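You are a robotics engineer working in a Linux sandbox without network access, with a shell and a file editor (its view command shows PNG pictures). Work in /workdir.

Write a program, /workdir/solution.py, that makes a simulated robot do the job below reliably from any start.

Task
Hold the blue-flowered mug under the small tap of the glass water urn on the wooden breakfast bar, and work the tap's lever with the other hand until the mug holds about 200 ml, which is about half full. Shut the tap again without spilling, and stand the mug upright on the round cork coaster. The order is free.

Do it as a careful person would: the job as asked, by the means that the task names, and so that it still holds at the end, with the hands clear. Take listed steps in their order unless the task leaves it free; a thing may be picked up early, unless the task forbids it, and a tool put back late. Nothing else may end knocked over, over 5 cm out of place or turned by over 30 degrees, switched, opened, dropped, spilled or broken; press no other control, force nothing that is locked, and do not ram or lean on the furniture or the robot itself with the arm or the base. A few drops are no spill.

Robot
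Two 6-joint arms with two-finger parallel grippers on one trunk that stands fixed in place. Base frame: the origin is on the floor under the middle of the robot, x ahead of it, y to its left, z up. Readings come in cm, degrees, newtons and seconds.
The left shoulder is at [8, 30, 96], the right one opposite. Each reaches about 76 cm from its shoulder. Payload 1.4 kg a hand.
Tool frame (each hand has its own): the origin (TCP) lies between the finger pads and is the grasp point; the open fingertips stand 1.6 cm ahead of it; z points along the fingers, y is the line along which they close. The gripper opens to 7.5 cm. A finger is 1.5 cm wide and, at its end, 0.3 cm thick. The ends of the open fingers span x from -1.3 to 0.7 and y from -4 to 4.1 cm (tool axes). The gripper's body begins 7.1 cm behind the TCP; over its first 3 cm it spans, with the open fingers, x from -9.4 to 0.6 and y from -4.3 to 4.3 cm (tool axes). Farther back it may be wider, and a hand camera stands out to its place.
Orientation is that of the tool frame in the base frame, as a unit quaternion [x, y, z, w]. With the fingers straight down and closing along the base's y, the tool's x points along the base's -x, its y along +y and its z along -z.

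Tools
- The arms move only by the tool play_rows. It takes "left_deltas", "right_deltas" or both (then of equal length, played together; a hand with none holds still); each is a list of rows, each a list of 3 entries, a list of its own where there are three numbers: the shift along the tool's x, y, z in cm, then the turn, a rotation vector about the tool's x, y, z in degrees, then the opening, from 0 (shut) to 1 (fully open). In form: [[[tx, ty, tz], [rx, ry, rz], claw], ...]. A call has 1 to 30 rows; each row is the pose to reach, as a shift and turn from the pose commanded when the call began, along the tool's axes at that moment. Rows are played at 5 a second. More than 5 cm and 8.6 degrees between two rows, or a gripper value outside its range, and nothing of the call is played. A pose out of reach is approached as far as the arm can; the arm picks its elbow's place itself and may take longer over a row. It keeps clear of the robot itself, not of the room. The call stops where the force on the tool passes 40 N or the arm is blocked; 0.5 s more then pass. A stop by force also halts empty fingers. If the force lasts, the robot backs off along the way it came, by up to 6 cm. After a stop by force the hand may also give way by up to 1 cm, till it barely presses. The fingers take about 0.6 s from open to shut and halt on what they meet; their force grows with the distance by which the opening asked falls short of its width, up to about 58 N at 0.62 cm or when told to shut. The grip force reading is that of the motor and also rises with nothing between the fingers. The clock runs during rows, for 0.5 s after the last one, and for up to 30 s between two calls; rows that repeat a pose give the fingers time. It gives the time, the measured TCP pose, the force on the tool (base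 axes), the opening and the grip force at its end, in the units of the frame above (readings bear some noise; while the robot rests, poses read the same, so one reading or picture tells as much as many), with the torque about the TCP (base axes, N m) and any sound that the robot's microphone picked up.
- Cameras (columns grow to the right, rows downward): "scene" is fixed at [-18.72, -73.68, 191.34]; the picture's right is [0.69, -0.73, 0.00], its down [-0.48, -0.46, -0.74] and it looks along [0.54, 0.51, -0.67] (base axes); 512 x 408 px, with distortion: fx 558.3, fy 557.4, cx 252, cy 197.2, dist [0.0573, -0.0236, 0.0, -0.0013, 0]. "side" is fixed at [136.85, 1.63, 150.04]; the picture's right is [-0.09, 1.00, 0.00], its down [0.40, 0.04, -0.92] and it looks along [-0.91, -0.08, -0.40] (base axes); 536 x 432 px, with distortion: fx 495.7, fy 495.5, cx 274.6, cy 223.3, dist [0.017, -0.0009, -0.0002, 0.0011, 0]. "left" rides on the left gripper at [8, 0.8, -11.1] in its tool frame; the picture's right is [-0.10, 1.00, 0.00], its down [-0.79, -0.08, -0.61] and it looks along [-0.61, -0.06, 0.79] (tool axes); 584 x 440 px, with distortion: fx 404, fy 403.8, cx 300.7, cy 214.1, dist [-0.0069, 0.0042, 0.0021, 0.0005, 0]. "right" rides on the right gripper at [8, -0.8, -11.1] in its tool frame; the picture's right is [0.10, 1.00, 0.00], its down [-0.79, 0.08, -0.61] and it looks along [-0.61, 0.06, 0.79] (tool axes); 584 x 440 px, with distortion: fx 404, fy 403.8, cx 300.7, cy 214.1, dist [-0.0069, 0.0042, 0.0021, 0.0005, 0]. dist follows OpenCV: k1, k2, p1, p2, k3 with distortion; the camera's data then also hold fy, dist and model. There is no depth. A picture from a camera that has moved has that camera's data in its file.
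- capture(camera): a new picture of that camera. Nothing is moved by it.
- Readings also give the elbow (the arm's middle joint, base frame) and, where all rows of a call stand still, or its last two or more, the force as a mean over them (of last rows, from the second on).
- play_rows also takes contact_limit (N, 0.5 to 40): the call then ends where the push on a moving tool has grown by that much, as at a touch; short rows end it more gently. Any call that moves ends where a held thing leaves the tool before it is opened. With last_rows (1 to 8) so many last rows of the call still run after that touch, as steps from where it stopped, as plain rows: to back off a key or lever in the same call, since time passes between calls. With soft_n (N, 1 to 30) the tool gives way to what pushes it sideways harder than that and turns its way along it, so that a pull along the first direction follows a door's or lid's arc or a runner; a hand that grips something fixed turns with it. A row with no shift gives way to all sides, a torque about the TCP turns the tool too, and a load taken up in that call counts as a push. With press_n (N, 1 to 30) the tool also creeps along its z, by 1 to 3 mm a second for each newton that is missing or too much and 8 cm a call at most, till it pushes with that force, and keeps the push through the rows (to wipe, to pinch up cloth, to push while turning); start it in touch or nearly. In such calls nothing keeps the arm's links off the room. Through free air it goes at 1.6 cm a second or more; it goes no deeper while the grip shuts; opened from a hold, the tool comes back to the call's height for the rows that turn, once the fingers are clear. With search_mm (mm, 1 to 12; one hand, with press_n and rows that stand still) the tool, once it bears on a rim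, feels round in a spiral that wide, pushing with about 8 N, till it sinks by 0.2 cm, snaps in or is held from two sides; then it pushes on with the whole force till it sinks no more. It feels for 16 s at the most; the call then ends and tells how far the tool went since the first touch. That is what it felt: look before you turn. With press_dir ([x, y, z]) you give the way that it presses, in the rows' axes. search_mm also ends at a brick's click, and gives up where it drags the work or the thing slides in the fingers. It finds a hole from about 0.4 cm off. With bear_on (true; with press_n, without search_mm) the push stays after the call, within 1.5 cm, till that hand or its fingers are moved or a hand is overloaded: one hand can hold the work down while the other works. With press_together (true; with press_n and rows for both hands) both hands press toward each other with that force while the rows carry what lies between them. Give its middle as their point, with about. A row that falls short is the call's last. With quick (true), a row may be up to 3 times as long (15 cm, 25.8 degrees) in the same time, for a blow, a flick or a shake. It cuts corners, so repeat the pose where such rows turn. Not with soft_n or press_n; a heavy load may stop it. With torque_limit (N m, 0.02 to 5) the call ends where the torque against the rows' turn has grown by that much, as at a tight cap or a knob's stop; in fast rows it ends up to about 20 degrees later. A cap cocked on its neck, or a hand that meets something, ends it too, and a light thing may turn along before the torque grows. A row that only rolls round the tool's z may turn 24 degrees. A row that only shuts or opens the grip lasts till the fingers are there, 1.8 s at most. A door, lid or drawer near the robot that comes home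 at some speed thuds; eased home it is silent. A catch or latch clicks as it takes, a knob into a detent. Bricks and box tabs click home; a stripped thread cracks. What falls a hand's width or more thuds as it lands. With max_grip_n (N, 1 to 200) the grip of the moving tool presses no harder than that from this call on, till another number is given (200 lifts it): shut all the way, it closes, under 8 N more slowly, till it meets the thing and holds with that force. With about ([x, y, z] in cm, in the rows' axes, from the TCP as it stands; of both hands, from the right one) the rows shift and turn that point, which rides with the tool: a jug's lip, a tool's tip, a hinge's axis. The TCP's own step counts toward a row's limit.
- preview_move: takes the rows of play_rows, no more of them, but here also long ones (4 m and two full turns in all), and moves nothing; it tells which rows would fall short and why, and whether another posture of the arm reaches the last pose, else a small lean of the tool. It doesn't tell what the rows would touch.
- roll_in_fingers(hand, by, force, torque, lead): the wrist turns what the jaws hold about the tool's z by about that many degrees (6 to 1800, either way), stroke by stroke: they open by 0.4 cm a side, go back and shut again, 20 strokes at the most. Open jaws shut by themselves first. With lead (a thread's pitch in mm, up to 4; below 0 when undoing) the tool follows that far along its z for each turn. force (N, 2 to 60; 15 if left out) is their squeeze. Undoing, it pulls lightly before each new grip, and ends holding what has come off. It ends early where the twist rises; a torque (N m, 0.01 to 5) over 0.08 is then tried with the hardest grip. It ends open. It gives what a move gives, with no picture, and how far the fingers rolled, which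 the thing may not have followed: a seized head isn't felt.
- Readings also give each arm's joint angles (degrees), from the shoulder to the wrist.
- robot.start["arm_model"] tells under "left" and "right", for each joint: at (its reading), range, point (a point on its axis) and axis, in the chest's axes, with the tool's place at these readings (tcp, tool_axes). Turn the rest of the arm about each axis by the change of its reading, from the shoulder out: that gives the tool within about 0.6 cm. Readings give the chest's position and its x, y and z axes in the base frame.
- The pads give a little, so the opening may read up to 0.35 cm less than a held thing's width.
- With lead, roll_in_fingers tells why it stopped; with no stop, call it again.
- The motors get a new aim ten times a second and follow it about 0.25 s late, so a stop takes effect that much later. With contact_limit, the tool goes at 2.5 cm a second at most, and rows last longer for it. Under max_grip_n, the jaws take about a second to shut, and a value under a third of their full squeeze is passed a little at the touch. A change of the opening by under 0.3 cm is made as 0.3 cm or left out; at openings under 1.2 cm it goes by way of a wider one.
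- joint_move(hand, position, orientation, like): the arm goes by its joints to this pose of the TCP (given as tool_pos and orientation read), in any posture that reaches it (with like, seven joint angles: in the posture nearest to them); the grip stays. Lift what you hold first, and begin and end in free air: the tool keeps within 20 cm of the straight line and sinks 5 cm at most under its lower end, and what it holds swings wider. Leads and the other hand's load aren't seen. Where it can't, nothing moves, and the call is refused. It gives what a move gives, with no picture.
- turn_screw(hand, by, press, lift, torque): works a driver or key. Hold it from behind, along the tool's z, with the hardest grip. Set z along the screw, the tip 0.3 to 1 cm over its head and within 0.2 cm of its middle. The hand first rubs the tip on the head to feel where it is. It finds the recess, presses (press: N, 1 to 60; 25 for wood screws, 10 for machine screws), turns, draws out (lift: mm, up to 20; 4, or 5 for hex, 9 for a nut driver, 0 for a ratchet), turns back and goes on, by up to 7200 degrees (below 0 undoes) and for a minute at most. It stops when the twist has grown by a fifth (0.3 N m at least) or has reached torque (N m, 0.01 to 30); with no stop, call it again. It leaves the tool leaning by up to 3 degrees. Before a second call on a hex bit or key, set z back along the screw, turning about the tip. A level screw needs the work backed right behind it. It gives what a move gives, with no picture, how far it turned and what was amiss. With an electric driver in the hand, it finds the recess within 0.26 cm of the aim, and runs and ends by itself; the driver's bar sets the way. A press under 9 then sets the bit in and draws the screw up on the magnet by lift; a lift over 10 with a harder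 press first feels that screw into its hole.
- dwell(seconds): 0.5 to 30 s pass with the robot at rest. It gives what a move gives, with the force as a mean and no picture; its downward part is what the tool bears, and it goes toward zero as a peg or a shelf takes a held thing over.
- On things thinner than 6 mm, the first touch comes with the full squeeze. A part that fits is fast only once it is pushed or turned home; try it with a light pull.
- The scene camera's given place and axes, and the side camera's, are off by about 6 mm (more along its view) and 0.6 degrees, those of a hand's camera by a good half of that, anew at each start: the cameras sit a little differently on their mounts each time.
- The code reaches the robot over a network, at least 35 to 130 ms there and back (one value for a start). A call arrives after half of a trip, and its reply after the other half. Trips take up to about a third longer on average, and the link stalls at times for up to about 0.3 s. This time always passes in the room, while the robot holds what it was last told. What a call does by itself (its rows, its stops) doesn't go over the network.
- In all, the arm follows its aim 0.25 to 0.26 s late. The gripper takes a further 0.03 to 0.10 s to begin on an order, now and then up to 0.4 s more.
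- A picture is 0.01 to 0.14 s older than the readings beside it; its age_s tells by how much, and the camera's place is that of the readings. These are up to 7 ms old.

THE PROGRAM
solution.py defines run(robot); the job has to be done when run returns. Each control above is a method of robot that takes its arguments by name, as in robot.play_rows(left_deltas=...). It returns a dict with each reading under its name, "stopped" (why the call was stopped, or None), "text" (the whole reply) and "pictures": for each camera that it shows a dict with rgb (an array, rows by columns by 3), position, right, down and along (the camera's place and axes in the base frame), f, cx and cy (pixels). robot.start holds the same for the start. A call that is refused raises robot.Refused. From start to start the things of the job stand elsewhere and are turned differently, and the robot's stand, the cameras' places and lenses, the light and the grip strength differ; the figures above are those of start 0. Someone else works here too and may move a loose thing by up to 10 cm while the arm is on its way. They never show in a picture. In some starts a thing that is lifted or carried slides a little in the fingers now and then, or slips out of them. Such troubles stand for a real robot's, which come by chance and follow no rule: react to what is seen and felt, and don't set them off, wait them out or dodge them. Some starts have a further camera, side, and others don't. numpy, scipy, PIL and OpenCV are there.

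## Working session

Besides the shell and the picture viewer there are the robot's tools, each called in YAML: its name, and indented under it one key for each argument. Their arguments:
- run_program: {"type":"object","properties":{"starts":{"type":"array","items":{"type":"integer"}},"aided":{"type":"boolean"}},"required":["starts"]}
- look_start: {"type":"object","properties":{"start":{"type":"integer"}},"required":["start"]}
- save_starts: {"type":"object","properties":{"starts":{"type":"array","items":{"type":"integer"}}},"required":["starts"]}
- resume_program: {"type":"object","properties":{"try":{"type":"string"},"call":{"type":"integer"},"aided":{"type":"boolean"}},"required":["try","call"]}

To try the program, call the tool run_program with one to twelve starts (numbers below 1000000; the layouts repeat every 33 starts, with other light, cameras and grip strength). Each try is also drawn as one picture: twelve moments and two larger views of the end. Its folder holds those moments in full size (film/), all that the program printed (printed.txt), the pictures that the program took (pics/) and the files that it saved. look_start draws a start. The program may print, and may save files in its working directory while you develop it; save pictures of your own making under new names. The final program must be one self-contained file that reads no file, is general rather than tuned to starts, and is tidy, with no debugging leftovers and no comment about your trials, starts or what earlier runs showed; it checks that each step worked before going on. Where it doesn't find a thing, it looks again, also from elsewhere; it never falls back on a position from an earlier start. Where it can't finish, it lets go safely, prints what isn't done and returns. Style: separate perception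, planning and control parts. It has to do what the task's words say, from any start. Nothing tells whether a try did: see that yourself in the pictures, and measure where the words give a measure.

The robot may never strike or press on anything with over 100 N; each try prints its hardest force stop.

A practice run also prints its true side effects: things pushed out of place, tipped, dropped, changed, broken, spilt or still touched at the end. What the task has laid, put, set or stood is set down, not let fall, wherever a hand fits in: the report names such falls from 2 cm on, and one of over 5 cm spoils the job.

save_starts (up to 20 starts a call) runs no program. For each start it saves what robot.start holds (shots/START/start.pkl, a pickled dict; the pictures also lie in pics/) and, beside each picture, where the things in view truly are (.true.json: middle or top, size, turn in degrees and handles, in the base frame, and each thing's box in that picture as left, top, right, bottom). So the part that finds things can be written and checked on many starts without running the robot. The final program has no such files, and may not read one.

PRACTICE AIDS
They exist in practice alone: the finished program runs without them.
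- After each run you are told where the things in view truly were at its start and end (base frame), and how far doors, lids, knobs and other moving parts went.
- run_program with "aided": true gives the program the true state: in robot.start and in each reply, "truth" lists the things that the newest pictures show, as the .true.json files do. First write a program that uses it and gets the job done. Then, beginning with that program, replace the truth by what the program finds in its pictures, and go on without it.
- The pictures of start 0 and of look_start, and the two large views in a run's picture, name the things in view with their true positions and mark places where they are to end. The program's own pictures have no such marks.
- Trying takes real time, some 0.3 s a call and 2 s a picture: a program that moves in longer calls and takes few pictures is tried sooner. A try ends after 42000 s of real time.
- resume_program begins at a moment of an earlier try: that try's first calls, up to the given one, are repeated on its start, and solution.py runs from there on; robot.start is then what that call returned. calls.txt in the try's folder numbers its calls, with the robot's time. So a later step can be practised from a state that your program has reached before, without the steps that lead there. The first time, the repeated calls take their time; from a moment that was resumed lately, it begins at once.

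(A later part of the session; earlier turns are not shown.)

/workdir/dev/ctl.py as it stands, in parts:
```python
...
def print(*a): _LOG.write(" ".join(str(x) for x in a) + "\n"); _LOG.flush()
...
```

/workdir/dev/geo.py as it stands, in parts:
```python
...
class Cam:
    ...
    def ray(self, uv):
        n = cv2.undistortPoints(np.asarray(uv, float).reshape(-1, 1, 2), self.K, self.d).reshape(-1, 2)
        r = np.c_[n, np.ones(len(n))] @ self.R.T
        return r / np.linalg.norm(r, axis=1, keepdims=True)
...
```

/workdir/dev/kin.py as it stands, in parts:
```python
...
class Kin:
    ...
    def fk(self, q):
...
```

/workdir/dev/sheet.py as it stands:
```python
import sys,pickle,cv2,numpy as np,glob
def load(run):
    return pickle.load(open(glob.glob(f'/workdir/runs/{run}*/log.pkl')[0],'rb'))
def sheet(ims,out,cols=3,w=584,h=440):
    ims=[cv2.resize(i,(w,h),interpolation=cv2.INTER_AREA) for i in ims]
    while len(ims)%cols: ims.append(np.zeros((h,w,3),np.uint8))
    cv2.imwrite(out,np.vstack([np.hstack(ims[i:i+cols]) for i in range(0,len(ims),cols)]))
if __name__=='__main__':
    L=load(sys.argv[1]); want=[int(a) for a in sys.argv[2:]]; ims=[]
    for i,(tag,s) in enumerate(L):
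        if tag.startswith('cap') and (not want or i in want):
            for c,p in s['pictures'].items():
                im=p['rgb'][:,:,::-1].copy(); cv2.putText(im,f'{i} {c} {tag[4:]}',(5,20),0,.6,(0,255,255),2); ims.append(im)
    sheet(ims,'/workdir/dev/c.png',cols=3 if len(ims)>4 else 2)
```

View /workdir/dev/c.png

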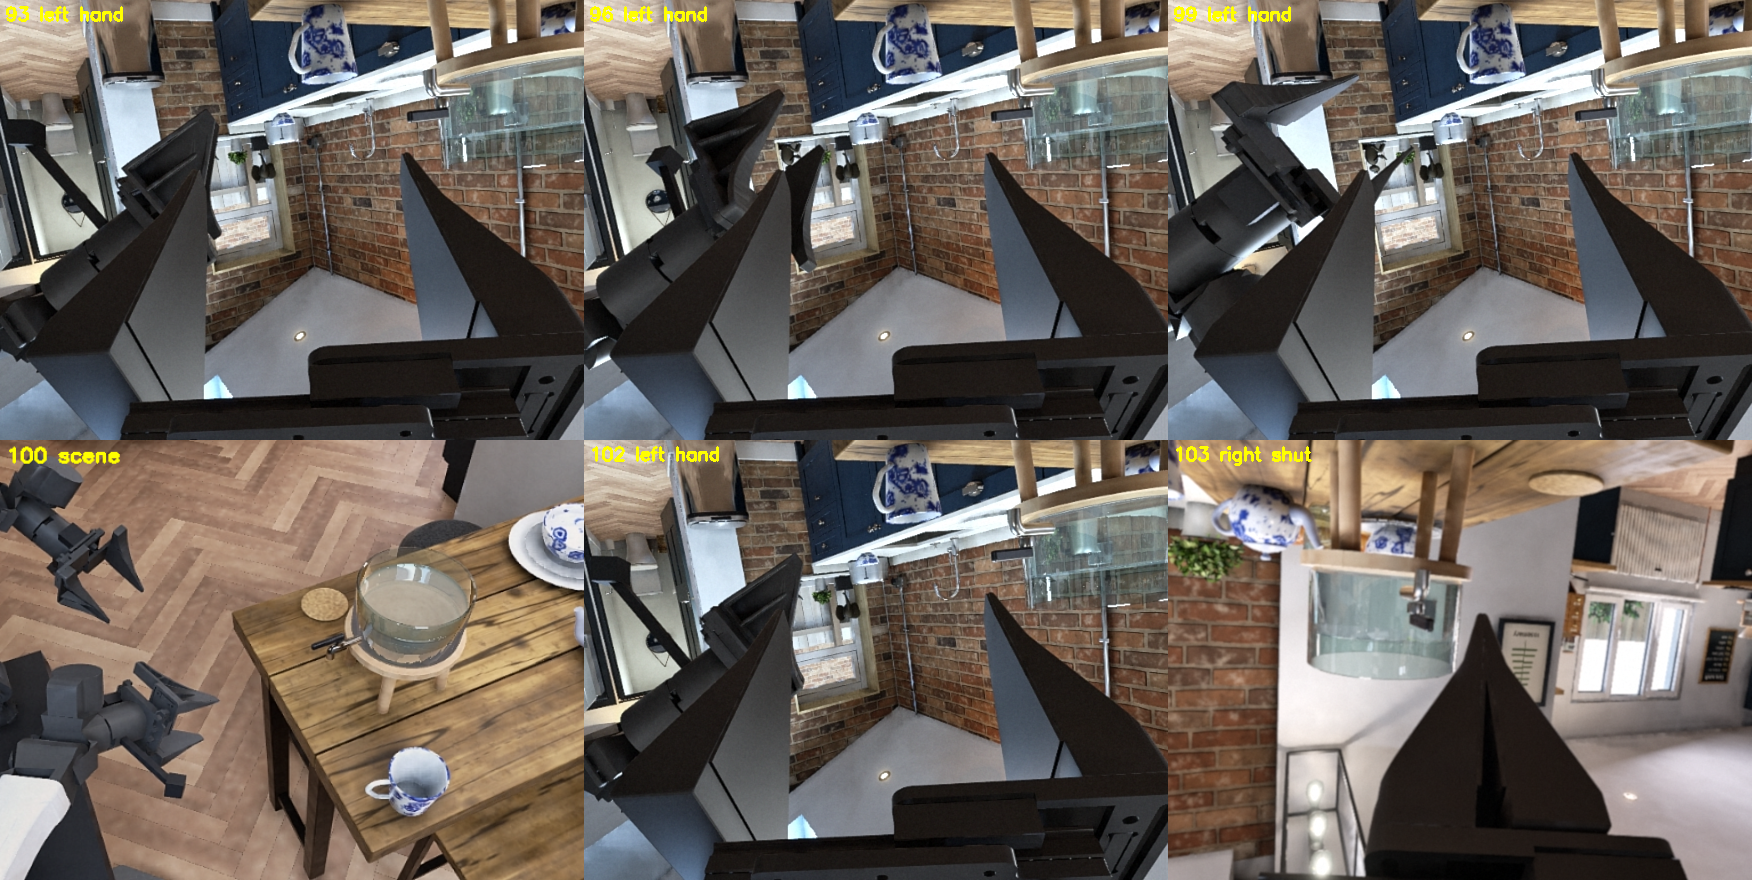

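```bash
cd /workdir; cat > dev/ba.py <<'E'
import sys,itertools; sys.path.insert(0,'/workdir/dev')
from geo import *; from sheet import *
from scipy.optimize import least_squares
from scipy.sparse import lil_matrix
np.set_printoptions(precision=2,suppress=True,linewidth=170)
def gmask(side):
    m=np.full((440,584),255,np.uint8)
    if side=='right':
        P=[[(205,148),(185,150),(0,325),(0,440),(308,440),(308,368),(195,362),(208,170)],[(402,168),(425,170),(584,350),(584,440),(398,440)]]
    else:
        P=[[(190,162),(214,165),(222,395),(305,395),(305,345),(412,338),(398,145),(420,142),(584,300),(584,440),(110,440),(20,360),(35,330)]]
    for p in P: cv2.fillPoly(m,[np.array(p)],0)
    return cv2.erode(m,np.ones((15,15),np.uint8),borderValue=255)
def run(name,last=91):
    L=load(name); V=[]
    for i,(tag,s) in enumerate(L[:last]):
        for c,p in s['pictures'].items():
            if i==0 and c in('left','right'): continue
            st=s if 'left_tool_pos' in s else L[i-1][1]
            v=dict(i=i,name=c,cam=Cam(p))
            if c in('left','right'):
                v['p']=np.array(st[c+'_tool_pos']); v['R']=Rot.from_quat(st[c+'_orientation']).as_matrix(); v['q']=np.array(st[c+'_joint angles'])
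            else: v['p']=v['cam'].c.copy()
            g=cv2.resize(cv2.cvtColor(p['rgb'],cv2.COLOR_RGB2GRAY),None,fx=1.5,fy=1.5,interpolation=cv2.INTER_CUBIC)
            m=cv2.resize(gmask(c),g.shape[::-1]) if 'q' in v else None
            k,d=cv2.SIFT_create(3000,contrastThreshold=0.015,enable_precise_upscale=True).detectAndCompute(g,m)
            v['uv']=(np.array([x.pt for x in k])+.5)/1.5-.5; v['des']=np.sqrt(d/d.sum(1,keepdims=True)); v['ray']=v['cam'].ray(v['uv']); V.append(v)
    M={}
    for a,b in itertools.combinations(range(len(V)),2):
        A,B=V[a],V[b]; S=A['des']@B['des'].T
        j=S.argmax(1); top=np.partition(S,-2,axis=1)[:,-2:]; d=np.sqrt(np.maximum(2-2*top,0))
        ok=(d[:,1]<.75*d[:,0])&(S.argmax(0)[j]==np.arange(len(j))); ia=np.nonzero(ok)[0]; ib=j[ok]
        if len(ia)<15: continue
        na=A['ray'][ia]@A['cam'].R; nb=B['ray'][ib]@B['cam'].R
        E,m=cv2.findEssentialMat(na[:,:2]/na[:,2:],nb[:,:2]/nb[:,2:],np.eye(3),cv2.RANSAC,.999,1.2/404)
        if m is None or m.sum()<14: continue
        m=m.ravel()>0; M[a,b]=(ia[m],ib[m])
    n=len(V); pairs=[(a,b,V[a]['ray'][ia][s],V[b]['ray'][ib][s]) for (a,b),(ia,ib) in M.items() for s in [np.random.RandomState(0).permutation(len(ia))[:40]]]
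    IA=np.concatenate([[a]*len(r) for a,b,r,_ in pairs]); IB=np.concatenate([[b]*len(r) for a,b,r,_ in pairs]); RA=np.vstack([p[2] for p in pairs]); RB=np.vstack([p[3] for p in pairs])
    P0=np.array([v['p'] for v in V]); C0=np.array([v['cam'].c for v in V]); sig=np.array([[.08]*3+[.6]*3 if 'q' in v else [.008]*3+[.5]*3 for v in V])
    def poses(x):
        x=x.reshape(n,6); dR=Rot.from_rotvec(x[:,:3]).as_matrix(); return dR,P0+x[:,3:]+np.einsum('nij,nj->ni',dR,C0-P0)
    def res(x,sc):
        dR,C=poses(x); ra=np.einsum('nij,nj->ni',dR[IA],RA); rb=np.einsum('nij,nj->ni',dR[IB],RB); t=C[IB]-C[IA]; t/=np.linalg.norm(t,axis=1,keepdims=True)
        ca,cb=np.cross(t,ra),np.cross(t,rb); e=(ca*rb).sum(1)/np.sqrt((ca*ca).sum(1)+(cb*cb).sum(1)+1e-6)*404/sc
        return np.r_[np.sign(e)*np.sqrt(np.log1p(e*e)),(x.reshape(n,6)/sig).ravel()]
    J=lil_matrix((len(IA)+6*n,6*n),dtype=int)
    for k in range(6): J[np.arange(len(IA)),IA*6+k]=1; J[np.arange(len(IA)),IB*6+k]=1
    J[len(IA)+np.arange(6*n),np.arange(6*n)]=1
    from scipy.optimize._numdiff import approx_derivative, group_columns
    J=J.tocsr(); grp=group_columns(J); x=np.zeros(6*n)
    for sc in (20,10,5,2,1,.6):
        for it in range(8):
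            r=res(x,sc); Jx=approx_derivative(lambda z:res(z,sc),x,sparsity=(J,grp),abs_step=1e-6,method='2-point'); H=(Jx.T@Jx).toarray()
            x=x-np.linalg.solve(H+1e-3*np.diag(np.diag(H))*(it<3),Jx.T@r)
    dR,C=poses(x); X=x.reshape(n,6); r=np.abs(res(x,.6)[:len(IA)])
    for k,v in enumerate(V):
        v['n']=int(((IA==k)|(IB==k))[r<1.2].sum()); v['e']=np.degrees(X[k,:3]); v['dp']=X[k,3:]; v['cam'].R=dR[k]@v['cam'].R; v['cam'].c=C[k]
        del v['des']
    pickle.dump((V,M),open(f'/workdir/dev/ba_{name}.pkl','wb'))
    return V
if __name__=='__main__':
    V=run(sys.argv[1])
    if len(sys.argv)>2:
      for v in V: print(v['i'],v['name'],v['n'],v['e'],v['dp'],*( (v['R'].T@v['e'],v['q'].round(0)) if 'q' in v else ()))
E
time python3 dev/ba.py 004_start0 v
```

```text
0 scene 339 [-0.58 -0.05 -0.27] [ 0.7  -0.69 -0.41]
0 side 75 [ 0.1  -0.61  0.27] [ 0.72 -0.13 -0.4 ]
4 right 592 [ 4.79 -2.6  -3.38] [ 0.26 -0.11  0.4 ] [-0.56 -3.38  5.42] [ -3. -13.   0.  86.  62.  80.  -9.]
6 right 635 [ 5.15 -2.36 -3.36] [0.11 0.04 0.27] [ 1.39 -3.09  5.65] [  2. -15.   0.  90.  60.  84. -46.]
8 right 606 [ 5.39 -2.35 -3.33] [-0.13 -0.04  0.16] [ 2.99 -1.65  5.84] [  6. -21.   0. 100.  56.  88. -82.]
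10 right 495 [ 5.25 -2.44 -3.15] [-0.29 -0.11  0.23] [ 3.48 -0.23  5.59] [   6.  -25.    0.  105.   56.   88. -108.]
12 right 541 [ 5.6  -2.27 -2.14] [-0.3  -0.07  0.33] [ 3.38 -0.26  5.44] [   4.  -19.    0.  109.   35.   85. -109.]
14 right 414 [ 5.41 -1.18 -1.84] [-0.31  0.03  0.33] [ 2.98 -0.84  4.95] [   2.   -5.    0.  101.   26.   75. -100.]
16 right 498 [ 5.38 -1.2  -1.54] [-0.15  0.19  0.46] [ 1.46 -2.73  4.81] [  1.   0.   0.  89.  31.  73. -55.]
18 right 427 [ 5.05 -1.32 -1.65] [-0.06  0.13  0.65] [-0.7  -2.96  4.55] [ -3.   5.   0.  80.  37.  70. -12.]
20 right 379 [ 3.34  0.81 -2.04] [-0.12  0.    0.28] [ 0.37 -2.04  3.42] [-11.  20.   0.  58.  62.  41. -41.]
22 right 672 [ 3.    0.   -3.77] [ 0.12 -0.16  0.04] [ 1.3  -2.35  4.  ] [ -8.  15.   0.  56.  82.  52. -49.]
24 right 602 [ 3.62  0.81 -3.55] [-0.2   0.27  0.16] [ 0.71 -2.76  4.28] [ 15.   4.   0.  75.  68.  60. -36.]
26 right 633 [ 5.91 -1.11 -3.61] [0.05 0.41 0.24] [-1.57 -3.01  6.14] [24. -0.  0. 79. 60. 93.  4.]
28 right 509 [ 7.22 -2.28 -3.35] [ 0.1   0.49 -0.08] [-2.98 -1.07  7.65] [ 40.  10.   0.  68.  70. 122.  40.]
30 right 799 [ 7.08 -2.45 -3.11] [0.06 0.4  0.23] [-3.05  1.1   7.44] [ 38.   4.   0.  77.  66. 122.  78.]
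32 right 470 [ 6.93 -1.49 -2.51] [-0.12 -0.03  0.75] [-2.84  2.03  6.66] [ 31. -12.   0. 100.  44. 106.  99.]
34 right 599 [ 6.69  0.28 -1.96] [-0.23  0.15  0.89] [-3.1  -1.2   6.13] [ 33.  -9.   0. 100.  29.  93.  47.]
36 right 778 [ 7.15  1.11 -1.72] [-0.39  0.63  0.47] [-1.85 -2.67  6.69] [ 46.   1.   0.  90.  30. 103.   8.]
38 right 602 [ 7.62  1.56 -0.18] [-0.53  0.41  0.61] [ 0.5  -2.97  7.17] [ 52.  -5.   0. 110.   1. 112. -39.]
40 right 485 [ 6.96  2.27 -0.49] [-1.02  0.27  0.27] [ 2.89 -1.52  6.58] [ 51.  -9.   0. 116.   3. 100. -91.]
42 right 468 [ 6.12  1.06 -2.25] [-0.78  0.25  0.28] [ 3.19 -0.95  5.71] [ 35. -14.   0.  96.  44.  86. -98.]
44 right 676 [ 5.22 -2.4  -3.12] [-0.14  0.07  0.18] [ 3.03 -1.67  5.55] [  7. -20.   0.  98.  58.  88. -83.]
46 right 616 [ 4.6  -2.57 -3.09] [0.35 0.04 0.37] [-0.71 -3.33  5.07] [ -4. -13.   0.  87.  61.  80. -10.]
48 left 699 [ 4.24 -0.22  0.14] [-0.19  0.18 -0.3 ] [-3.05  0.5   2.92] [ -4. -12.   0.  86.  61.  81. -10.]
50 left 546 [ 4.06 -0.39 -0.24] [-0.12  0.07 -0.14] [-1.85  2.04  3.02] [  3. -16.   0.  91.  61.  84. -45.]
52 left 669 [ 3.93 -0.26 -0.25] [-0.1   0.06 -0.04] [-0.04  2.62  2.94] [  6. -21.   0.  99.  57.  88. -82.]
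54 left 508 [ 4.02 -0.09 -0.37] [-0.1  -0.06  0.01] [1.25 2.3  3.08] [   7.  -25.    0.  105.   55.   88. -108.]
56 left 548 [3.93 0.08 0.35] [-0.12 -0.14 -0.11] [1.38 2.19 2.98] [   4.  -19.    0.  108.   35.   86. -108.]
58 left 581 [ 3.91 -0.25  0.63] [ 0.03 -0.13 -0.33] [1.09 2.46 2.92] [  3.  -5.   0. 101.  26.  76. -99.]
60 left 756 [ 3.76 -0.53  0.79] [ 0.03 -0.15 -0.47] [-1.2   2.35  2.85] [  0.   1.   0.  88.  32.  73. -55.]
62 left 800 [ 3.86 -0.57  0.96] [ 0.05 -0.2  -0.6 ] [-2.74  0.8   2.84] [ -4.   5.   0.  81.  36.  70. -12.]
64 left 780 [ 3.77 -1.12  0.27] [ 0.28 -0.19 -0.94] [-1.92  2.13  2.71] [-11.  21.   0.  56.  62.  41. -41.]
66 left 752 [ 3.92 -0.87 -0.7 ] [ 0.15  0.18 -0.71] [-1.71  2.46  2.77] [ -9.  14.   0.  57.  81.  52. -49.]
68 left 681 [ 3.6  -2.34 -0.5 ] [ 0.4   0.09 -0.53] [-2.39  1.99  3.01] [ 14.   3.   0.  77.  66.  60. -37.]
70 left 881 [ 3.98 -1.81 -0.43] [ 0.19 -0.02 -0.18] [-3.01 -0.35  3.18] [25.  0.  0. 77. 62. 93.  4.]
72 left 409 [ 4.32 -1.74 -0.81] [ 0.14 -0.22  0.08] [-2.26 -2.46  3.35] [ 40.  10.   0.  68.  70. 123.  40.]
74 left 741 [ 4.6  -1.61 -0.94] [ 0.13 -0.38 -0.07] [-0.3  -3.38  3.62] [ 38.   4.   0.  76.  67. 122.  78.]
76 left 550 [ 4.53 -1.48  0.28] [ 0.19 -0.32 -0.36] [ 0.39 -3.29  3.43] [ 31. -12.   0.  99.  45. 106.  99.]
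78 left 652 [ 3.78 -2.23  1.49] [ 0.28 -0.12 -0.41] [-2.38 -2.54  3.06] [ 33.  -9.   0. 101.  29.  93.  47.]
80 left 805 [ 3.42 -2.56  1.11] [ 0.29 -0.13 -0.29] [-3.03 -0.47  3.17] [ 46.   1.   0.  90.  29. 103.   8.]
82 left 577 [ 3.2  -2.05  1.78] [ 0.18 -0.13 -0.33] [-2.06  1.82  3.17] [ 52.  -5.   0. 111.   1. 112. -39.]
84 left 461 [ 3.16 -2.22  1.33] [ 0.11 -0.3  -0.23] [0.52 2.49 3.2 ] [ 51.  -9.   0. 115.   3. 100. -91.]
86 left 483 [ 3.6  -2.17  0.29] [ 0.22 -0.18 -0.06] [0.88 2.58 3.21] [ 35. -13.   0.  95.  44.  86. -98.]
88 left 682 [ 4.04 -0.28 -0.49] [-0.1  -0.04 -0.01] [0.01 2.53 3.2 ] [  6. -21.   0.  98.  58.  88. -83.]
90 left 707 [ 4.27 -0.25 -0.27] [-0.25  0.03 -0.3 ] [-2.81  0.5   3.2 ] [ -4. -13.   0.  87.  61.  80. -10.]
real	1m0.890s
user	1m42.928s
sys	0m1.191s
```

```bash
cd /workdir; (python3 dev/ba.py 004_start24 &  python3 dev/ba.py 004_start31; wait); cat > dev/t4.py <<'E'
import sys; sys.path.insert(0,'dev')
from geo import *; from sheet import *; from kin import *
np.set_printoptions(precision=2,suppress=True,linewidth=170)
for name in ('004_start0','004_start24','004_start31'):
    V,M=pickle.load(open(f'dev/ba_{name}.pkl','rb')); st=load(name)[0][1]
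    for side in ('right','left'):
        k=Kin(st,side); A=[];B=[];Ap=[];Bp=[]
        for v in V:
            if v['name']!=side: continue
            p0,R0,_=k.fk(v['q']); Jr=[];Jp=[]
            for j in (0,1,3,4,5,6):
                q=v['q'].copy(); q[j]+=.1; p,R,_=k.fk(q); Jr.append(Rot.from_matrix(R@R0.T).as_rotvec(degrees=True)*10); Jp.append((p-p0)*10)
            A.append(np.array(Jr).T); Ap.append(np.array(Jp).T); B.append(v['e']); Bp.append(v['dp'])
        A=np.array(A);B=np.array(B);Ap=np.array(Ap);Bp=np.array(Bp)
        A1=A[:,:,[0,3,4,5]].reshape(-1,4); x=np.linalg.lstsq(A1,B.ravel(),rcond=None)[0]; r=(B.ravel()-A1@x).reshape(-1,3)
        A2=np.concatenate([np.concatenate([A,np.tile(np.eye(3),(len(A),1,1)),np.zeros((len(A),3,3))],2).reshape(-1,12), np.concatenate([Ap,np.zeros((len(A),3,3)),np.tile(np.eye(3),(len(A),1,1))],2).reshape(-1,12)*2])
        y=np.r_[B.ravel(),Bp.ravel()*2]; x2=np.linalg.lstsq(np.r_[A2,np.diag([.05]*6+[.5]*3+[2]*3)],np.r_[y,np.zeros(12)],rcond=None)[0]; r2=(y-A2@x2).reshape(2,-1,3)
        print(name,side,'rot only',x,'rms',r.std(0),'| full',x2,'rms',r2[0].std(0),r2[1].std(0)/2,'| dp mean',Bp.mean(0),'sd',Bp.std(0))
E
python3 dev/t4.py
```

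```text
004_start0 right rot only [ 0.24 -3.12 -1.15  5.99] rms [0.15 0.14 0.15] | full [ 0.02 -0.65  0.8  -3.39 -1.18  5.68  0.12  0.23  0.02 -0.53 -0.5  -0.35] rms [0.14 0.16 0.16] [0.14 0.22 0.12] | dp mean [-0.17  0.15  0.34] sd [0.31 0.21 0.22]
004_start0 left rot only [ 0.61  0.22  3.33 -2.73] rms [0.21 0.25 0.22] | full [ 0.73  0.64 -0.41  0.56  3.33 -2.3   0.13 -0.7  -0.14 -0.16 -0.56 -0.04] rms [0.15 0.23 0.22] [0.11 0.12 0.08] | dp mean [ 0.08 -0.09 -0.29] sd [0.17 0.15 0.25]
004_start24 right rot only [-0.49 -0.5   0.48 -0.03] rms [0.18 0.18 0.19] | full [-0.03  0.28  0.12 -1.14  0.18 -0.46 -0.    0.31 -0.92 -0.19  0.01 -0.34] rms [0.17 0.24 0.2 ] [0.14 0.24 0.36] | dp mean [ 0.2   0.02 -0.29] sd [0.17 0.25 0.41]
004_start24 left rot only [ 0.46 -3.29 -0.04  0.85] rms [0.22 0.25 0.17] | full [ 0.48 -0.42  1.38 -3.71  0.59  0.46 -0.83 -0.34 -0.21 -0.83  0.28 -0.03] rms [0.15 0.18 0.15] [0.13 0.15 0.15] | dp mean [-0.24 -0.03  0.32] sd [0.37 0.32 0.27]
004_start31 right rot only [-0.76 -2.97 -2.55 -3.74] rms [0.19 0.17 0.22] | full [-0.66 -0.13  0.71 -2.89 -2.44 -2.87 -0.36 -0.88  0.5  -0.96 -0.11 -0.14] rms [0.13 0.18 0.22] [0.16 0.42 0.24] | dp mean [-0.33  0.2   0.3 ] sd [0.26 0.48 0.28]
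004_start31 left rot only [-1.39 -0.69 -2.3  -1.68] rms [0.35 0.2  0.25] | full [-1.11  0.61  0.46 -1.06 -2.73 -1.01  0.56 -0.98  0.2  -0.18 -0.01  0.13] rms [0.15 0.13 0.21] [0.11 0.11 0.18] | dp mean [ 0.25 -0.12 -0.26] sd [0.13 0.23 0.29]
```

```bash
cd /workdir; mkdir -p src; cat > src/10_geometry.py <<'E'
"""Fill the mug at the urn's tap and stand it on the coaster.

Parts: geometry, perception, planning, control, and the job itself.
Lengths are in cm, angles in degrees, volumes in ml, all in the base frame.
"""
import itertools
from dataclasses import dataclass, replace

import cv2
import numpy as np
from scipy import ndimage
from scipy.optimize import least_squares
from scipy.spatial.transform import Rotation

SIDES = ("left", "right")
UP = np.array([0.0, 0.0, 1.0])


class Trouble(Exception):
    """A step of the job did not work."""


# =====================================================================
# Geometry
# =====================================================================

def unit(v):
    return v / np.linalg.norm(v, axis=-1, keepdims=True)


def wrap(angle):
    return (angle + 180.0) % 360.0 - 180.0


def bearing(v):
    return float(np.degrees(np.arctan2(v[1], v[0])))


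def level(angle):
    """Level unit vector(s) with the given bearing."""
    a = np.radians(angle)
    return np.stack([np.cos(a), np.sin(a), np.zeros_like(a)], -1)


def turn(axis, angle):
    """Rotation matrix (or matrices) about the axis numbered 0, 1 or 2."""
    a = np.radians(angle)
    i, j = (axis + 1) % 3, (axis + 2) % 3
    r = np.zeros(np.shape(a) + (3, 3))
    r[..., axis, axis] = 1.0
    r[..., i, i] = r[..., j, j] = np.cos(a)
    r[..., j, i] = np.sin(a)
    r[..., i, j] = -np.sin(a)
    return r


def frame(origin=(0.0, 0.0, 0.0), axes=np.eye(3)):
    """A pose as a 4 x 4 matrix."""
    t = np.eye(4)
    t[:3, :3], t[:3, 3] = axes, origin
    return t


def nudge(six):
    """The pose given by a rotation vector and a shift."""
    return frame(six[3:], Rotation.from_rotvec(six[:3], degrees=True).as_matrix())


def inverse(t):
    return frame(-t[:3, :3].T @ t[:3, 3], t[:3, :3].T)


def carry(t, points):
    return np.asarray(points, float) @ t[:3, :3].T + t[:3, 3]


def shifted(t, by):
    return frame(t[:3, 3] + by, t[:3, :3])


def rotvec(r):
    return Rotation.from_matrix(r).as_rotvec(degrees=True)


def apart(a, b):
    """Distance and angle between two poses."""
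    cosine = (np.trace(a[:3, :3].T @ b[:3, :3]) - 1) / 2
    return np.linalg.norm(a[:3, 3] - b[:3, 3]), np.degrees(np.arccos(np.clip(cosine, -1, 1)))


def between(a, b, cm, degrees):
    """Evenly spaced poses after a, up to b."""
    far, angle = apart(a, b)
    n = int(np.ceil(max(far / cm, angle / degrees, 1e-6)))
    swing = rotvec(a[:3, :3].T @ b[:3, :3])
    return [frame(a[:3, 3] + (b - a)[:3, 3] * s, a[:3, :3] @ Rotation.from_rotvec(swing * s, degrees=True).as_matrix())
            for s in np.arange(1, n + 1) / n]


def hand_axes(heading, pitch, roll=0.0):
    """Tool axes; pitch 0 is fingers down and 90 is level along the heading."""
    return turn(2, heading) @ turn(1, 180.0 - pitch) @ turn(2, roll)


class Arm:
    """Kinematics of one arm: yaw, shoulder, elbow, wrist pitch, wrist swing and roll."""

    def __init__(self, start, side):
        model = start["arm_model"][side]
        chest = np.array(start["chest position"])
        point, axis = np.array(model["point"]) + chest, np.array(model["axis"])
        along = np.linalg.lstsq(np.c_[axis[6], -axis[5]], point[5] - point[6], rcond=None)[0][0]
        wrist = point[6] + along * axis[6]
        self.base = np.r_[point[0, :2], point[1, 2]]
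        self.jut = np.linalg.norm(point[1] - self.base)
        self.links = np.linalg.norm(np.diff([point[1], point[3], point[4], wrist], axis=0), axis=1)
        self.tool = np.array(model["tool_axes"]) @ (model["tcp"] + chest - wrist)
        first = self.joints(frame(model["tcp"] + chest, np.array(model["tool_axes"]).T))
        ranges, at = np.array(model["range"])[[0, 1, 3, 4, 5, 6]], np.array(model["at"])[[0, 1, 3, 4, 5, 6]]
        self.limits = ranges + (first - at)[:, None]
        for k in (0, 4, 5):
            self.limits[k] = np.array([-1, 1]) * np.abs(ranges[k] - (90 if k == 4 else 0)).min()
        self.offsets = np.zeros(6)

    def joints(self, pose):
        """Joint angles for a pose; out of reach, the elbow's angle turns negative."""
        r = pose[..., :3, :3]
        wrist = pose[..., :3, 3] - r @ self.tool - self.base
        yaw = np.degrees(np.arctan2(wrist[..., 1], wrist[..., 0]))
        r = turn(2, -yaw) @ r
        pitch = np.arctan2(r[..., 0, 2], r[..., 2, 2]) % (2 * np.pi)
        swing = np.arcsin(np.clip(r[..., 1, 2], -1, 1))
        roll = np.arctan2(r[..., 1, 0], r[..., 1, 1])
        a, b, c = self.links
        out = np.hypot(wrist[..., 0], wrist[..., 1]) - self.jut - c * np.sin(pitch)
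        high = wrist[..., 2] - c * np.cos(pitch)
        cosine = (out ** 2 + high ** 2 - a * a - b * b) / (2 * a * b)
        elbow = np.where(cosine > 1, -np.sqrt(2 * np.abs(cosine - 1)), np.arccos(np.clip(cosine, -1, 1)))
        shoulder = np.arctan2(out, high) - np.arctan2(b * np.sin(elbow), a + b * np.cos(elbow))
        return np.stack([yaw, *np.degrees([shoulder, elbow, pitch - shoulder - elbow, swing, roll])], -1)

    def skeleton(self, q):
        """Shoulder, elbow, end of the forearm and middle of the wrist."""
        out = level(q[..., 0])
        points = [self.base + self.jut * out]
        for length, slope in zip(self.links, np.moveaxis(np.radians(np.cumsum(q[..., 1:4], -1)), -1, 0)):
            points.append(points[-1] + length * (np.sin(slope)[..., None] * out + np.cos(slope)[..., None] * UP))
        return np.stack(points, -2)

    def pose(self, q):
        r = turn(2, q[0]) @ turn(1, q[1:4].sum()) @ turn(0, -q[4]) @ turn(2, q[5])
        return frame(self.skeleton(q)[-1] + r @ self.tool, r)

    def offset_by(self, pose, offsets):
        """Where the tool gets from a pose if the joints turn on by the offsets."""
        q = self.joints(pose)
        return self.pose(q + offsets) @ inverse(self.pose(q)) @ pose

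    def true(self, read):
        return self.offset_by(read, self.offsets)

    def as_read(self, true):
        return self.offset_by(true, -self.offsets)

    def slack(self, q):
        """Degrees left to the nearest joint limit or to a stretched elbow."""
        q = q - self.offsets
        room = np.minimum(q - self.limits[:, 0], self.limits[:, 1] - q).min(-1)
        return np.minimum(room, (q[..., 2] - 8.0) / 2)
E
cat > src/20_views.py <<'E'


# =====================================================================
# Perception: cameras and self-calibration
# =====================================================================

class View:
    """A picture with the pose of the camera that took it."""

    def __init__(self, name, picture, tool=None):
        self.name, self.tool = name, tool
        self.rgb = np.ascontiguousarray(picture["rgb"])
        axes = Rotation.from_matrix(np.c_[picture["right"], picture["down"], picture["along"]]).as_matrix()
        self.given = frame(picture["position"], axes)
        self.pose = self.given
        self.lens = np.array([[picture["f"], 0, picture["cx"]], [0, picture.get("fy", picture["f"]), picture["cy"]], [0, 0, 1]])
        self.dist = np.array(picture.get("dist", np.zeros(5)), float)

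    @property
    def eye(self):
        return self.pose[:3, 3]

    def project(self, points):
        """Pixels of points; those behind the camera fall far outside the picture."""
        v = (np.asarray(points, float) - self.eye) @ self.pose[:3, :3]
        depth = np.maximum(v[..., 2], 1e-3)
        x, y = np.clip(v[..., 0] / depth, -1.5, 1.5), np.clip(v[..., 1] / depth, -1.5, 1.5)
        k1, k2, p1, p2, k3 = self.dist
        r2 = x * x + y * y
        gain = 1 + r2 * (k1 + r2 * (k2 + r2 * k3))
        u = x * gain + 2 * p1 * x * y + p2 * (r2 + 2 * x * x)
        w = y * gain + p1 * (r2 + 2 * y * y) + 2 * p2 * x * y
        return np.stack([self.lens[0, 0] * u + self.lens[0, 2], self.lens[1, 1] * w + self.lens[1, 2]], -1)

    def sights(self, pixels):
        """Unit rays through pixels, in the camera's axes."""
        flat = cv2.undistortPoints(np.asarray(pixels, float).reshape(-1, 1, 2), self.lens, self.dist)[:, 0]
        return unit(np.c_[flat, np.ones(len(flat))])

    def free(self):
        """Mask of the pixels that the camera's own gripper does not cover."""
        mask = np.ones(self.rgb.shape[:2], np.uint8)
        if self.tool is not None:
            for part in gripper_hulls():
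                outline = cv2.convexHull(self.project_given(carry(self.tool, part)).astype(np.int32))
                cv2.fillConvexPoly(mask, outline, 0)
            mask = cv2.erode(mask, np.ones((31, 31), np.uint8), borderValue=1)
        return mask

    def project_given(self, points):
        return self.project(carry(self.pose @ inverse(self.given), points))


def gripper_hulls():
    finger = np.array([(0.7, 0, 1.6), (-1.3, 0, 1.6), (0.7, 0.4, 1.6), (-1.3, 0.4, 1.6),
                       (0.7, 0, -6.8), (-8.0, 0, -6.8), (0.7, 2.9, -6.0), (-8.0, 2.9, -6.0)]) + (0, 3.75, 0)
    body = np.array(list(itertools.product((-9.4, 0.6), (-4.3, 4.3), (-7.0, -9.0))))
    return [finger, finger * (1, -1, 1), body]


def matched_sights(views):
    """Rays to the same spots in pairs of views, as (first view, second view, rays, rays)."""
    sift = cv2.SIFT_create(1800, contrastThreshold=0.015, enable_precise_upscale=True)
    found = []
    for view in views:
        spots, codes = sift.detectAndCompute(cv2.cvtColor(view.rgb, cv2.COLOR_RGB2GRAY), view.free())
        found.append((view.sights([s.pt for s in spots]), np.sqrt(codes / codes.sum(1, keepdims=True)))
                     if len(spots) > 20 else None)
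    pairs = []
    for a, b in itertools.combinations([k for k, f in enumerate(found) if f], 2):
        alike = found[a][1] @ found[b][1].T
        best = alike.argmax(1)
        gaps = np.sqrt(np.maximum(2 - 2 * np.partition(alike, -2, axis=1)[:, -2:], 0))
        keep = (gaps[:, 1] < 0.78 * gaps[:, 0]) & (alike.argmax(0)[best] == np.arange(len(best)))
        first, second = found[a][0][keep], found[b][0][best[keep]]
        if len(first) < 12:
            continue
        _, agree = cv2.findEssentialMat(first[:, :2] / first[:, 2:], second[:, :2] / second[:, 2:], np.eye(3),
                                        cv2.RANSAC, 0.999, 0.003)
        if agree is not None and agree.sum() >= 11:
            pick = np.flatnonzero(agree)
            pick = pick[np.linspace(0, len(pick) - 1, min(len(pick), 80)).astype(int)]
            pairs.append((a, b, first[pick], second[pick]))
    return pairs


class Rig:
    """The arms' joint offsets and the cameras' mounting errors, found from overlapping pictures."""

    JOINT_SPREAD = (1.0, 0.8, 0.8, 3.0, 3.0, 4.0)
    HAND_SPREAD = (0.25, 0.25, 0.25, 0.15, 0.15, 0.25)
    FIXED_SPREAD = (0.4, 0.4, 0.4, 0.4, 0.4, 0.7)

    def __init__(self, start):
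        self.arms = {side: Arm(start, side) for side in SIDES}
        self.mounts = {name: np.zeros(6) for name in start["pictures"]}

    def place(self, view):
        view.pose = view.given @ nudge(self.mounts.get(view.name, np.zeros(6)))
        if view.tool is not None:
            view.pose = self.arms[view.name].true(view.tool) @ inverse(view.tool) @ view.pose
        return view

    def calibrate(self, views, pairs):
        """Fits the errors; returns how many matched spots of each hand's camera agree with the fit."""
        names = list(self.mounts)
        spread = np.concatenate([self.JOINT_SPREAD] * 2 + [self.HAND_SPREAD if n in SIDES else self.FIXED_SPREAD for n in names])
        a, b = (np.concatenate([[p[k]] * len(p[2]) for p in pairs]) for k in (0, 1))
        first, second = (np.vstack([p[k] for p in pairs]) for k in (2, 3))

        def misses(x):
            x = x.reshape(-1, 6)
            for side, offsets in zip(SIDES, x):
                self.arms[side].offsets = offsets
            self.mounts = dict(zip(names, x[2:]))
            poses = np.array([self.place(view).pose for view in views])
            ra, rb = np.einsum("nij,nj->ni", poses[a, :3, :3], first), np.einsum("nij,nj->ni", poses[b, :3, :3], second)
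            line = unit(poses[b, :3, 3] - poses[a, :3, 3])
            ca, cb = np.cross(line, ra), np.cross(line, rb)
            return 400 * (ca * rb).sum(1) / np.sqrt((ca * ca + cb * cb).sum(1) + 1e-6)

        def cost(x, scale):
            e = misses(x) / scale
            return np.r_[0.3 * np.sign(e) * np.sqrt(np.log1p(e * e)), x / spread]

        x = np.zeros(len(spread))
        for scale in (16, 5, 1.5):
            x = least_squares(cost, x, args=(scale,), x_scale=spread, max_nfev=12).x
        self.miss = np.abs(misses(x))
        good = self.miss < 2
        of = np.array([view.name for view in views])
        return {side: int((good & (of[a] == side) & (of[b] == side)).sum()) for side in SIDES}
E
cat > dev/lib.py <<'E'
import glob,sys,pickle,json,time
sys.path.insert(0,'/workdir/dev')
for f in sorted(glob.glob('/workdir/src/*.py')): exec(compile(open(f).read(),f,'exec'))
from sheet import load,sheet
np.set_printoptions(precision=2,suppress=True,linewidth=170)
def tool_of(s,side): return frame(s[side+'_tool_pos'],Rotation.from_quat(s[side+'_orientation']).as_matrix())
def views_of(L,idx):
    V=[]
    for i in idx:
        s=L[i][1]
        for c,p in s['pictures'].items():
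            if i==0 and c in SIDES: continue
            v=View(c,p,tool_of(s,c) if c in SIDES else None); v.i=i; V.append(v)
    return V
def circ(c, r, z, n=90):
    a = np.linspace(0, 2 * np.pi, n); return np.c_[c[0] + r * np.cos(a), c[1] + r * np.sin(a), np.full(n, z)]
def draw(im, v, X, col, k=1, off=(0, 0), dots=0):
    uv = (v.project(X) - off + .5) * k - .5
    if dots:
        for u in uv.reshape(-1,2): cv2.circle(im, tuple(np.round(u * 16).astype(int)), int(16*dots), col, -1, cv2.LINE_AA, 4)
    else: cv2.polylines(im, [np.round(uv * 16).astype(np.int32)], False, col, 1, cv2.LINE_AA, 4)
def mug_axis(t): return np.array(t['centre']) - 2.0 * level(t['yaw'])
E
cat > dev/t5.py <<'E'
exec(open('/workdir/dev/lib.py').read())
for name in ('004_start0','004_start24','004_start31'):
    L=load(name); print(L[4][1].keys()) if name=='004_start0' else 0
    V=views_of(L,[i for i in range(91) if L[i][1]['pictures']]); rig=Rig(L[0][1])
    t=time.process_time(); pairs=matched_sights(V); t1=time.process_time(); print(rig.calibrate(V,pairs),np.median(rig.miss),len(rig.miss),t1-t,time.process_time()-t1)
    for s in SIDES: print(s,rig.arms[s].offsets,rig.mounts[s])
    print(rig.mounts['scene'],rig.mounts['side'])
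    pickle.dump((pairs,{s:rig.arms[s].offsets for s in SIDES},rig.mounts),open(f'dev/cal_{name}.pkl','wb'))
a=rig.arms['left']; print(a.links,a.tool,a.limits,a.jut)
E
python3 dev/t5.py
```

```text
dict_keys(['stopped', 'text', 'taken', 'truth', 'pictures'])Traceback (most recent call last):
  File "/workdir/dev/t5.py", line 4, in <module>
    V=views_of(L,[i for i in range(91) if L[i][1]['pictures']]); rig=Rig(L[0][1])
  File "<string>", line 13, in views_of
  File "<string>", line 6, in tool_of
KeyError: 'right_tool_pos'
```

```bash
cd /workdir; python3 - <<'E'
import re
s=open('src/20_views.py').read()
s=s.replace('''    def __init__(self, name, picture, tool=None):
        self.name, self.tool = name, tool
''','''    def __init__(self, name, picture):
        self.name = name
        self.tool = None
''')
s=s.replace('''        self.mounts = {name: np.zeros(6) for name in start["pictures"]}
''','''        self.mounts = {name: np.zeros(6) for name in start["pictures"]}
        self.seats = {side: inverse(read_pose(start, side)) @ View(side, start["pictures"][side]).given for side in SIDES}

    def view(self, name, picture):
        view = View(name, picture)
        if name in SIDES:
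            view.tool = view.given @ inverse(self.seats[name])
        return self.place(view)
''')
s=s.replace('''class View:''','''def read_pose(reading, side):
    return frame(reading[f"{side}_tool_pos"], Rotation.from_quat(reading[f"{side}_orientation"]).as_matrix())


class View:''')
open('src/20_views.py','w').write(s)
s=open('dev/lib.py').read()
s=s.replace('def views_of(L,idx):','def views_of(L,idx,rig):').replace('v=View(c,p,tool_of(s,c) if c in SIDES else None)','v=rig.view(c,p)')
open('dev/lib.py','w').write(s)
s=open('dev/t5.py').read()
s=s.replace("V=views_of(L,[i for i in range(91) if L[i][1]['pictures']]); rig=Rig(L[0][1])","rig=Rig(L[0][1]); V=views_of(L,[i for i in range(91) if L[i][1]['pictures']],rig)")
open('dev/t5.py','w').write(s)
E
python3 dev/t5.py
```

```text
dict_keys(['stopped', 'text', 'taken', 'truth', 'pictures'])
{'left': 8398, 'right': 5692} 0.47839330583951295 17633 86.505243136 14.892187395999997
left [ 0.52  0.53 -0.39  0.2   3.62  2.74] [-0.58 -0.06 -0.   -0.03  0.19 -0.58]
right [ 1.51  0.49 -0.2  -3.55  1.26  5.96] [-0.05 -0.06  0.12 -0.19  0.09  0.09]
[ 0.14  0.15 -0.68  0.39 -0.23 -0.01] [-0.38  0.64 -0.13  0.44  0.22 -0.56]
{'left': 8472, 'right': 7601} 0.5001752472080054 18800 75.857485896 15.175188042000002
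left [-0.5   0.58  0.18 -3.74  0.51 -0.37] [-0.34 -0.03 -0.13  0.13  0.28 -0.75]
right [-0.16  0.66 -0.02 -1.34  0.05  0.2 ] [-0.01 -0.1   0.28 -0.46 -0.08  0.07]
[-0.24  0.16  0.03  0.37  0.06 -0.21] [-0.04 -0.54  0.16 -0.4   0.04  0.09]
{'left': 7761, 'right': 6092} 0.45632945327293734 15762 58.25219071799998 16.651299757000004
left [ 1.49  1.03  0.49 -1.27 -2.46  0.73] [-0.1   0.18  0.12  0.02  0.19 -0.17]
right [ 0.23  1.19 -0.03 -3.12  2.65 -3.12] [-0.22  0.07 -0.18  0.28  0.17 -0.96]
[ 0.36  0.03 -0.53  0.21 -0.2  -0.01] [-0.21  0.04 -0.04  0.03  0.15  0.05]
[26.4  25.22  7.4 ] [ 4.4   0.   16.63] [[-148.    148.  ]
 [ -87.99  118.01]
 [ -11.77  161.23]
 [ -74.22  101.78]
 [ -88.     88.  ]
 [-118.    118.  ]] 2.0
```

```bash
cd /workdir; cat > dev/t6.py <<'E'
exec(open('/workdir/dev/lib.py').read())
for name in ('004_start0','004_start24','004_start31'):
    L=load(name); rig=Rig(L[0][1]); V=views_of(L,[i for i in range(91) if L[i][1]['pictures']],rig)
    pairs,off,mounts=pickle.load(open(f'dev/cal_{name}.pkl','rb'))
    full=Rig(L[0][1]); full.mounts=mounts
    for s in SIDES: full.arms[s].offsets=off[s]
    for sub in ([4,8,14,22,32,42],[6,10,14,26,40,42]):
        ids=[0]+sub+[i+44 for i in sub]
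        keep={k for k,v in enumerate(V) if v.i in ids}
        rig=Rig(L[0][1]); print(name,rig.calibrate(V,[p for p in pairs if p[0] in keep and p[1] in keep]),np.median(rig.miss).round(2))
        for s in SIDES:
            T=frame([52,0,103],hand_axes(30 if s=='right' else -30,55)); a,b=rig.arms[s].true(T),full.arms[s].true(T)
            print('   ',s,rig.arms[s].offsets-off[s],rig.mounts[s]-mounts[s],'tcp',(a-b)[:3,3],rotvec(a[:3,:3]@b[:3,:3].T))
E
python3 dev/t6.py
```

```text
004_start0 {'left': 503, 'right': 250} 0.4
    left [-1.12 -0.05  0.35 -0.63 -0.03  0.13] [ 0.19  0.02  0.02 -0.01 -0.09  0.53] tcp [-0.5  -0.95 -0.02] [-0.11 -0.32 -1.21]
    right [-0.66 -0.5   0.18  0.42 -0.33  0.4 ] [-0.12 -0.05 -0.1   0.09 -0.04 -0.08] tcp [ 0.21 -0.72  0.21] [ 0.09  0.17 -1.15]
004_start0 {'left': 537, 'right': 384} 0.47
    left [-0.96 -0.49  0.05 -0.71 -0.59  0.41] [ 0.34 -0.07 -0.06  0.01 -0.16  0.52] tcp [-0.44 -0.98  0.62] [-0.62 -0.92 -1.68]
    right [-0.93 -0.74  0.23  0.34 -0.02  0.17] [-0.05 -0.03 -0.06  0.04 -0.01 -0.03] tcp [ 0.3  -0.89  0.41] [ 0.2  -0.06 -1.04]
004_start24 {'left': 554, 'right': 523} 0.34
    left [ 0.79 -0.22  0.03 -0.37  0.09  0.17] [-0.01  0.06  0.12 -0.09 -0.18  0.64] tcp [0.5  0.64 0.3 ] [-0.15 -0.56  0.78]
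    right [ 0.7  -0.79 -0.19  0.74 -0.76  0.3 ] [-0.17 -0.14 -0.23  0.16  0.13  0.02] tcp [-0.49  0.25  0.66] [-0.01 -0.31 -0.09]
004_start24 {'left': 575, 'right': 489} 0.41
    left [ 1.11  0.01 -0.18 -0.49 -0.35  0.26] [ 0.19 -0.02  0.06 -0.1  -0.27  0.6 ] tcp [0.71 0.73 0.28] [-0.33 -0.55  0.68]
    right [ 0.52 -0.62 -0.    0.47 -0.13 -0.03] [ 0.09 -0.19 -0.23  0.11  0.08 -0.05] tcp [-0.43  0.27  0.44] [ 0.   -0.18  0.43]
004_start31 {'left': 436, 'right': 416} 0.42
    left [-0.37 -0.63 -0.35  0.15  0.07 -0.09] [-0.09 -0.04 -0.01 -0.03 -0.1   0.38] tcp [-0.19 -0.28  0.8 ] [-0.48 -0.69 -0.26]
    right [-0.41 -1.19 -0.07  0.49 -0.46  0.02] [-0.1   0.06  0.13 -0.11 -0.07  0.63] tcp [ 0.06 -0.6   1.02] [ 0.23 -0.76 -0.81]
004_start31 {'left': 429, 'right': 445} 0.42
    left [-1.15 -0.23 -0.32  0.11 -0.21  0.15] [-0.01 -0.02 -0.05  0.04 -0.14  0.2 ] tcp [-0.6  -0.99  0.42] [-0.24 -0.36 -1.41]
    right [-0.91 -1.34  0.33  0.17  0.7  -0.49] [ 0.18  0.04  0.1  -0.09 -0.11  0.54] tcp [ 0.13 -0.78  0.96] [ 0.44 -0.72 -0.06]
```

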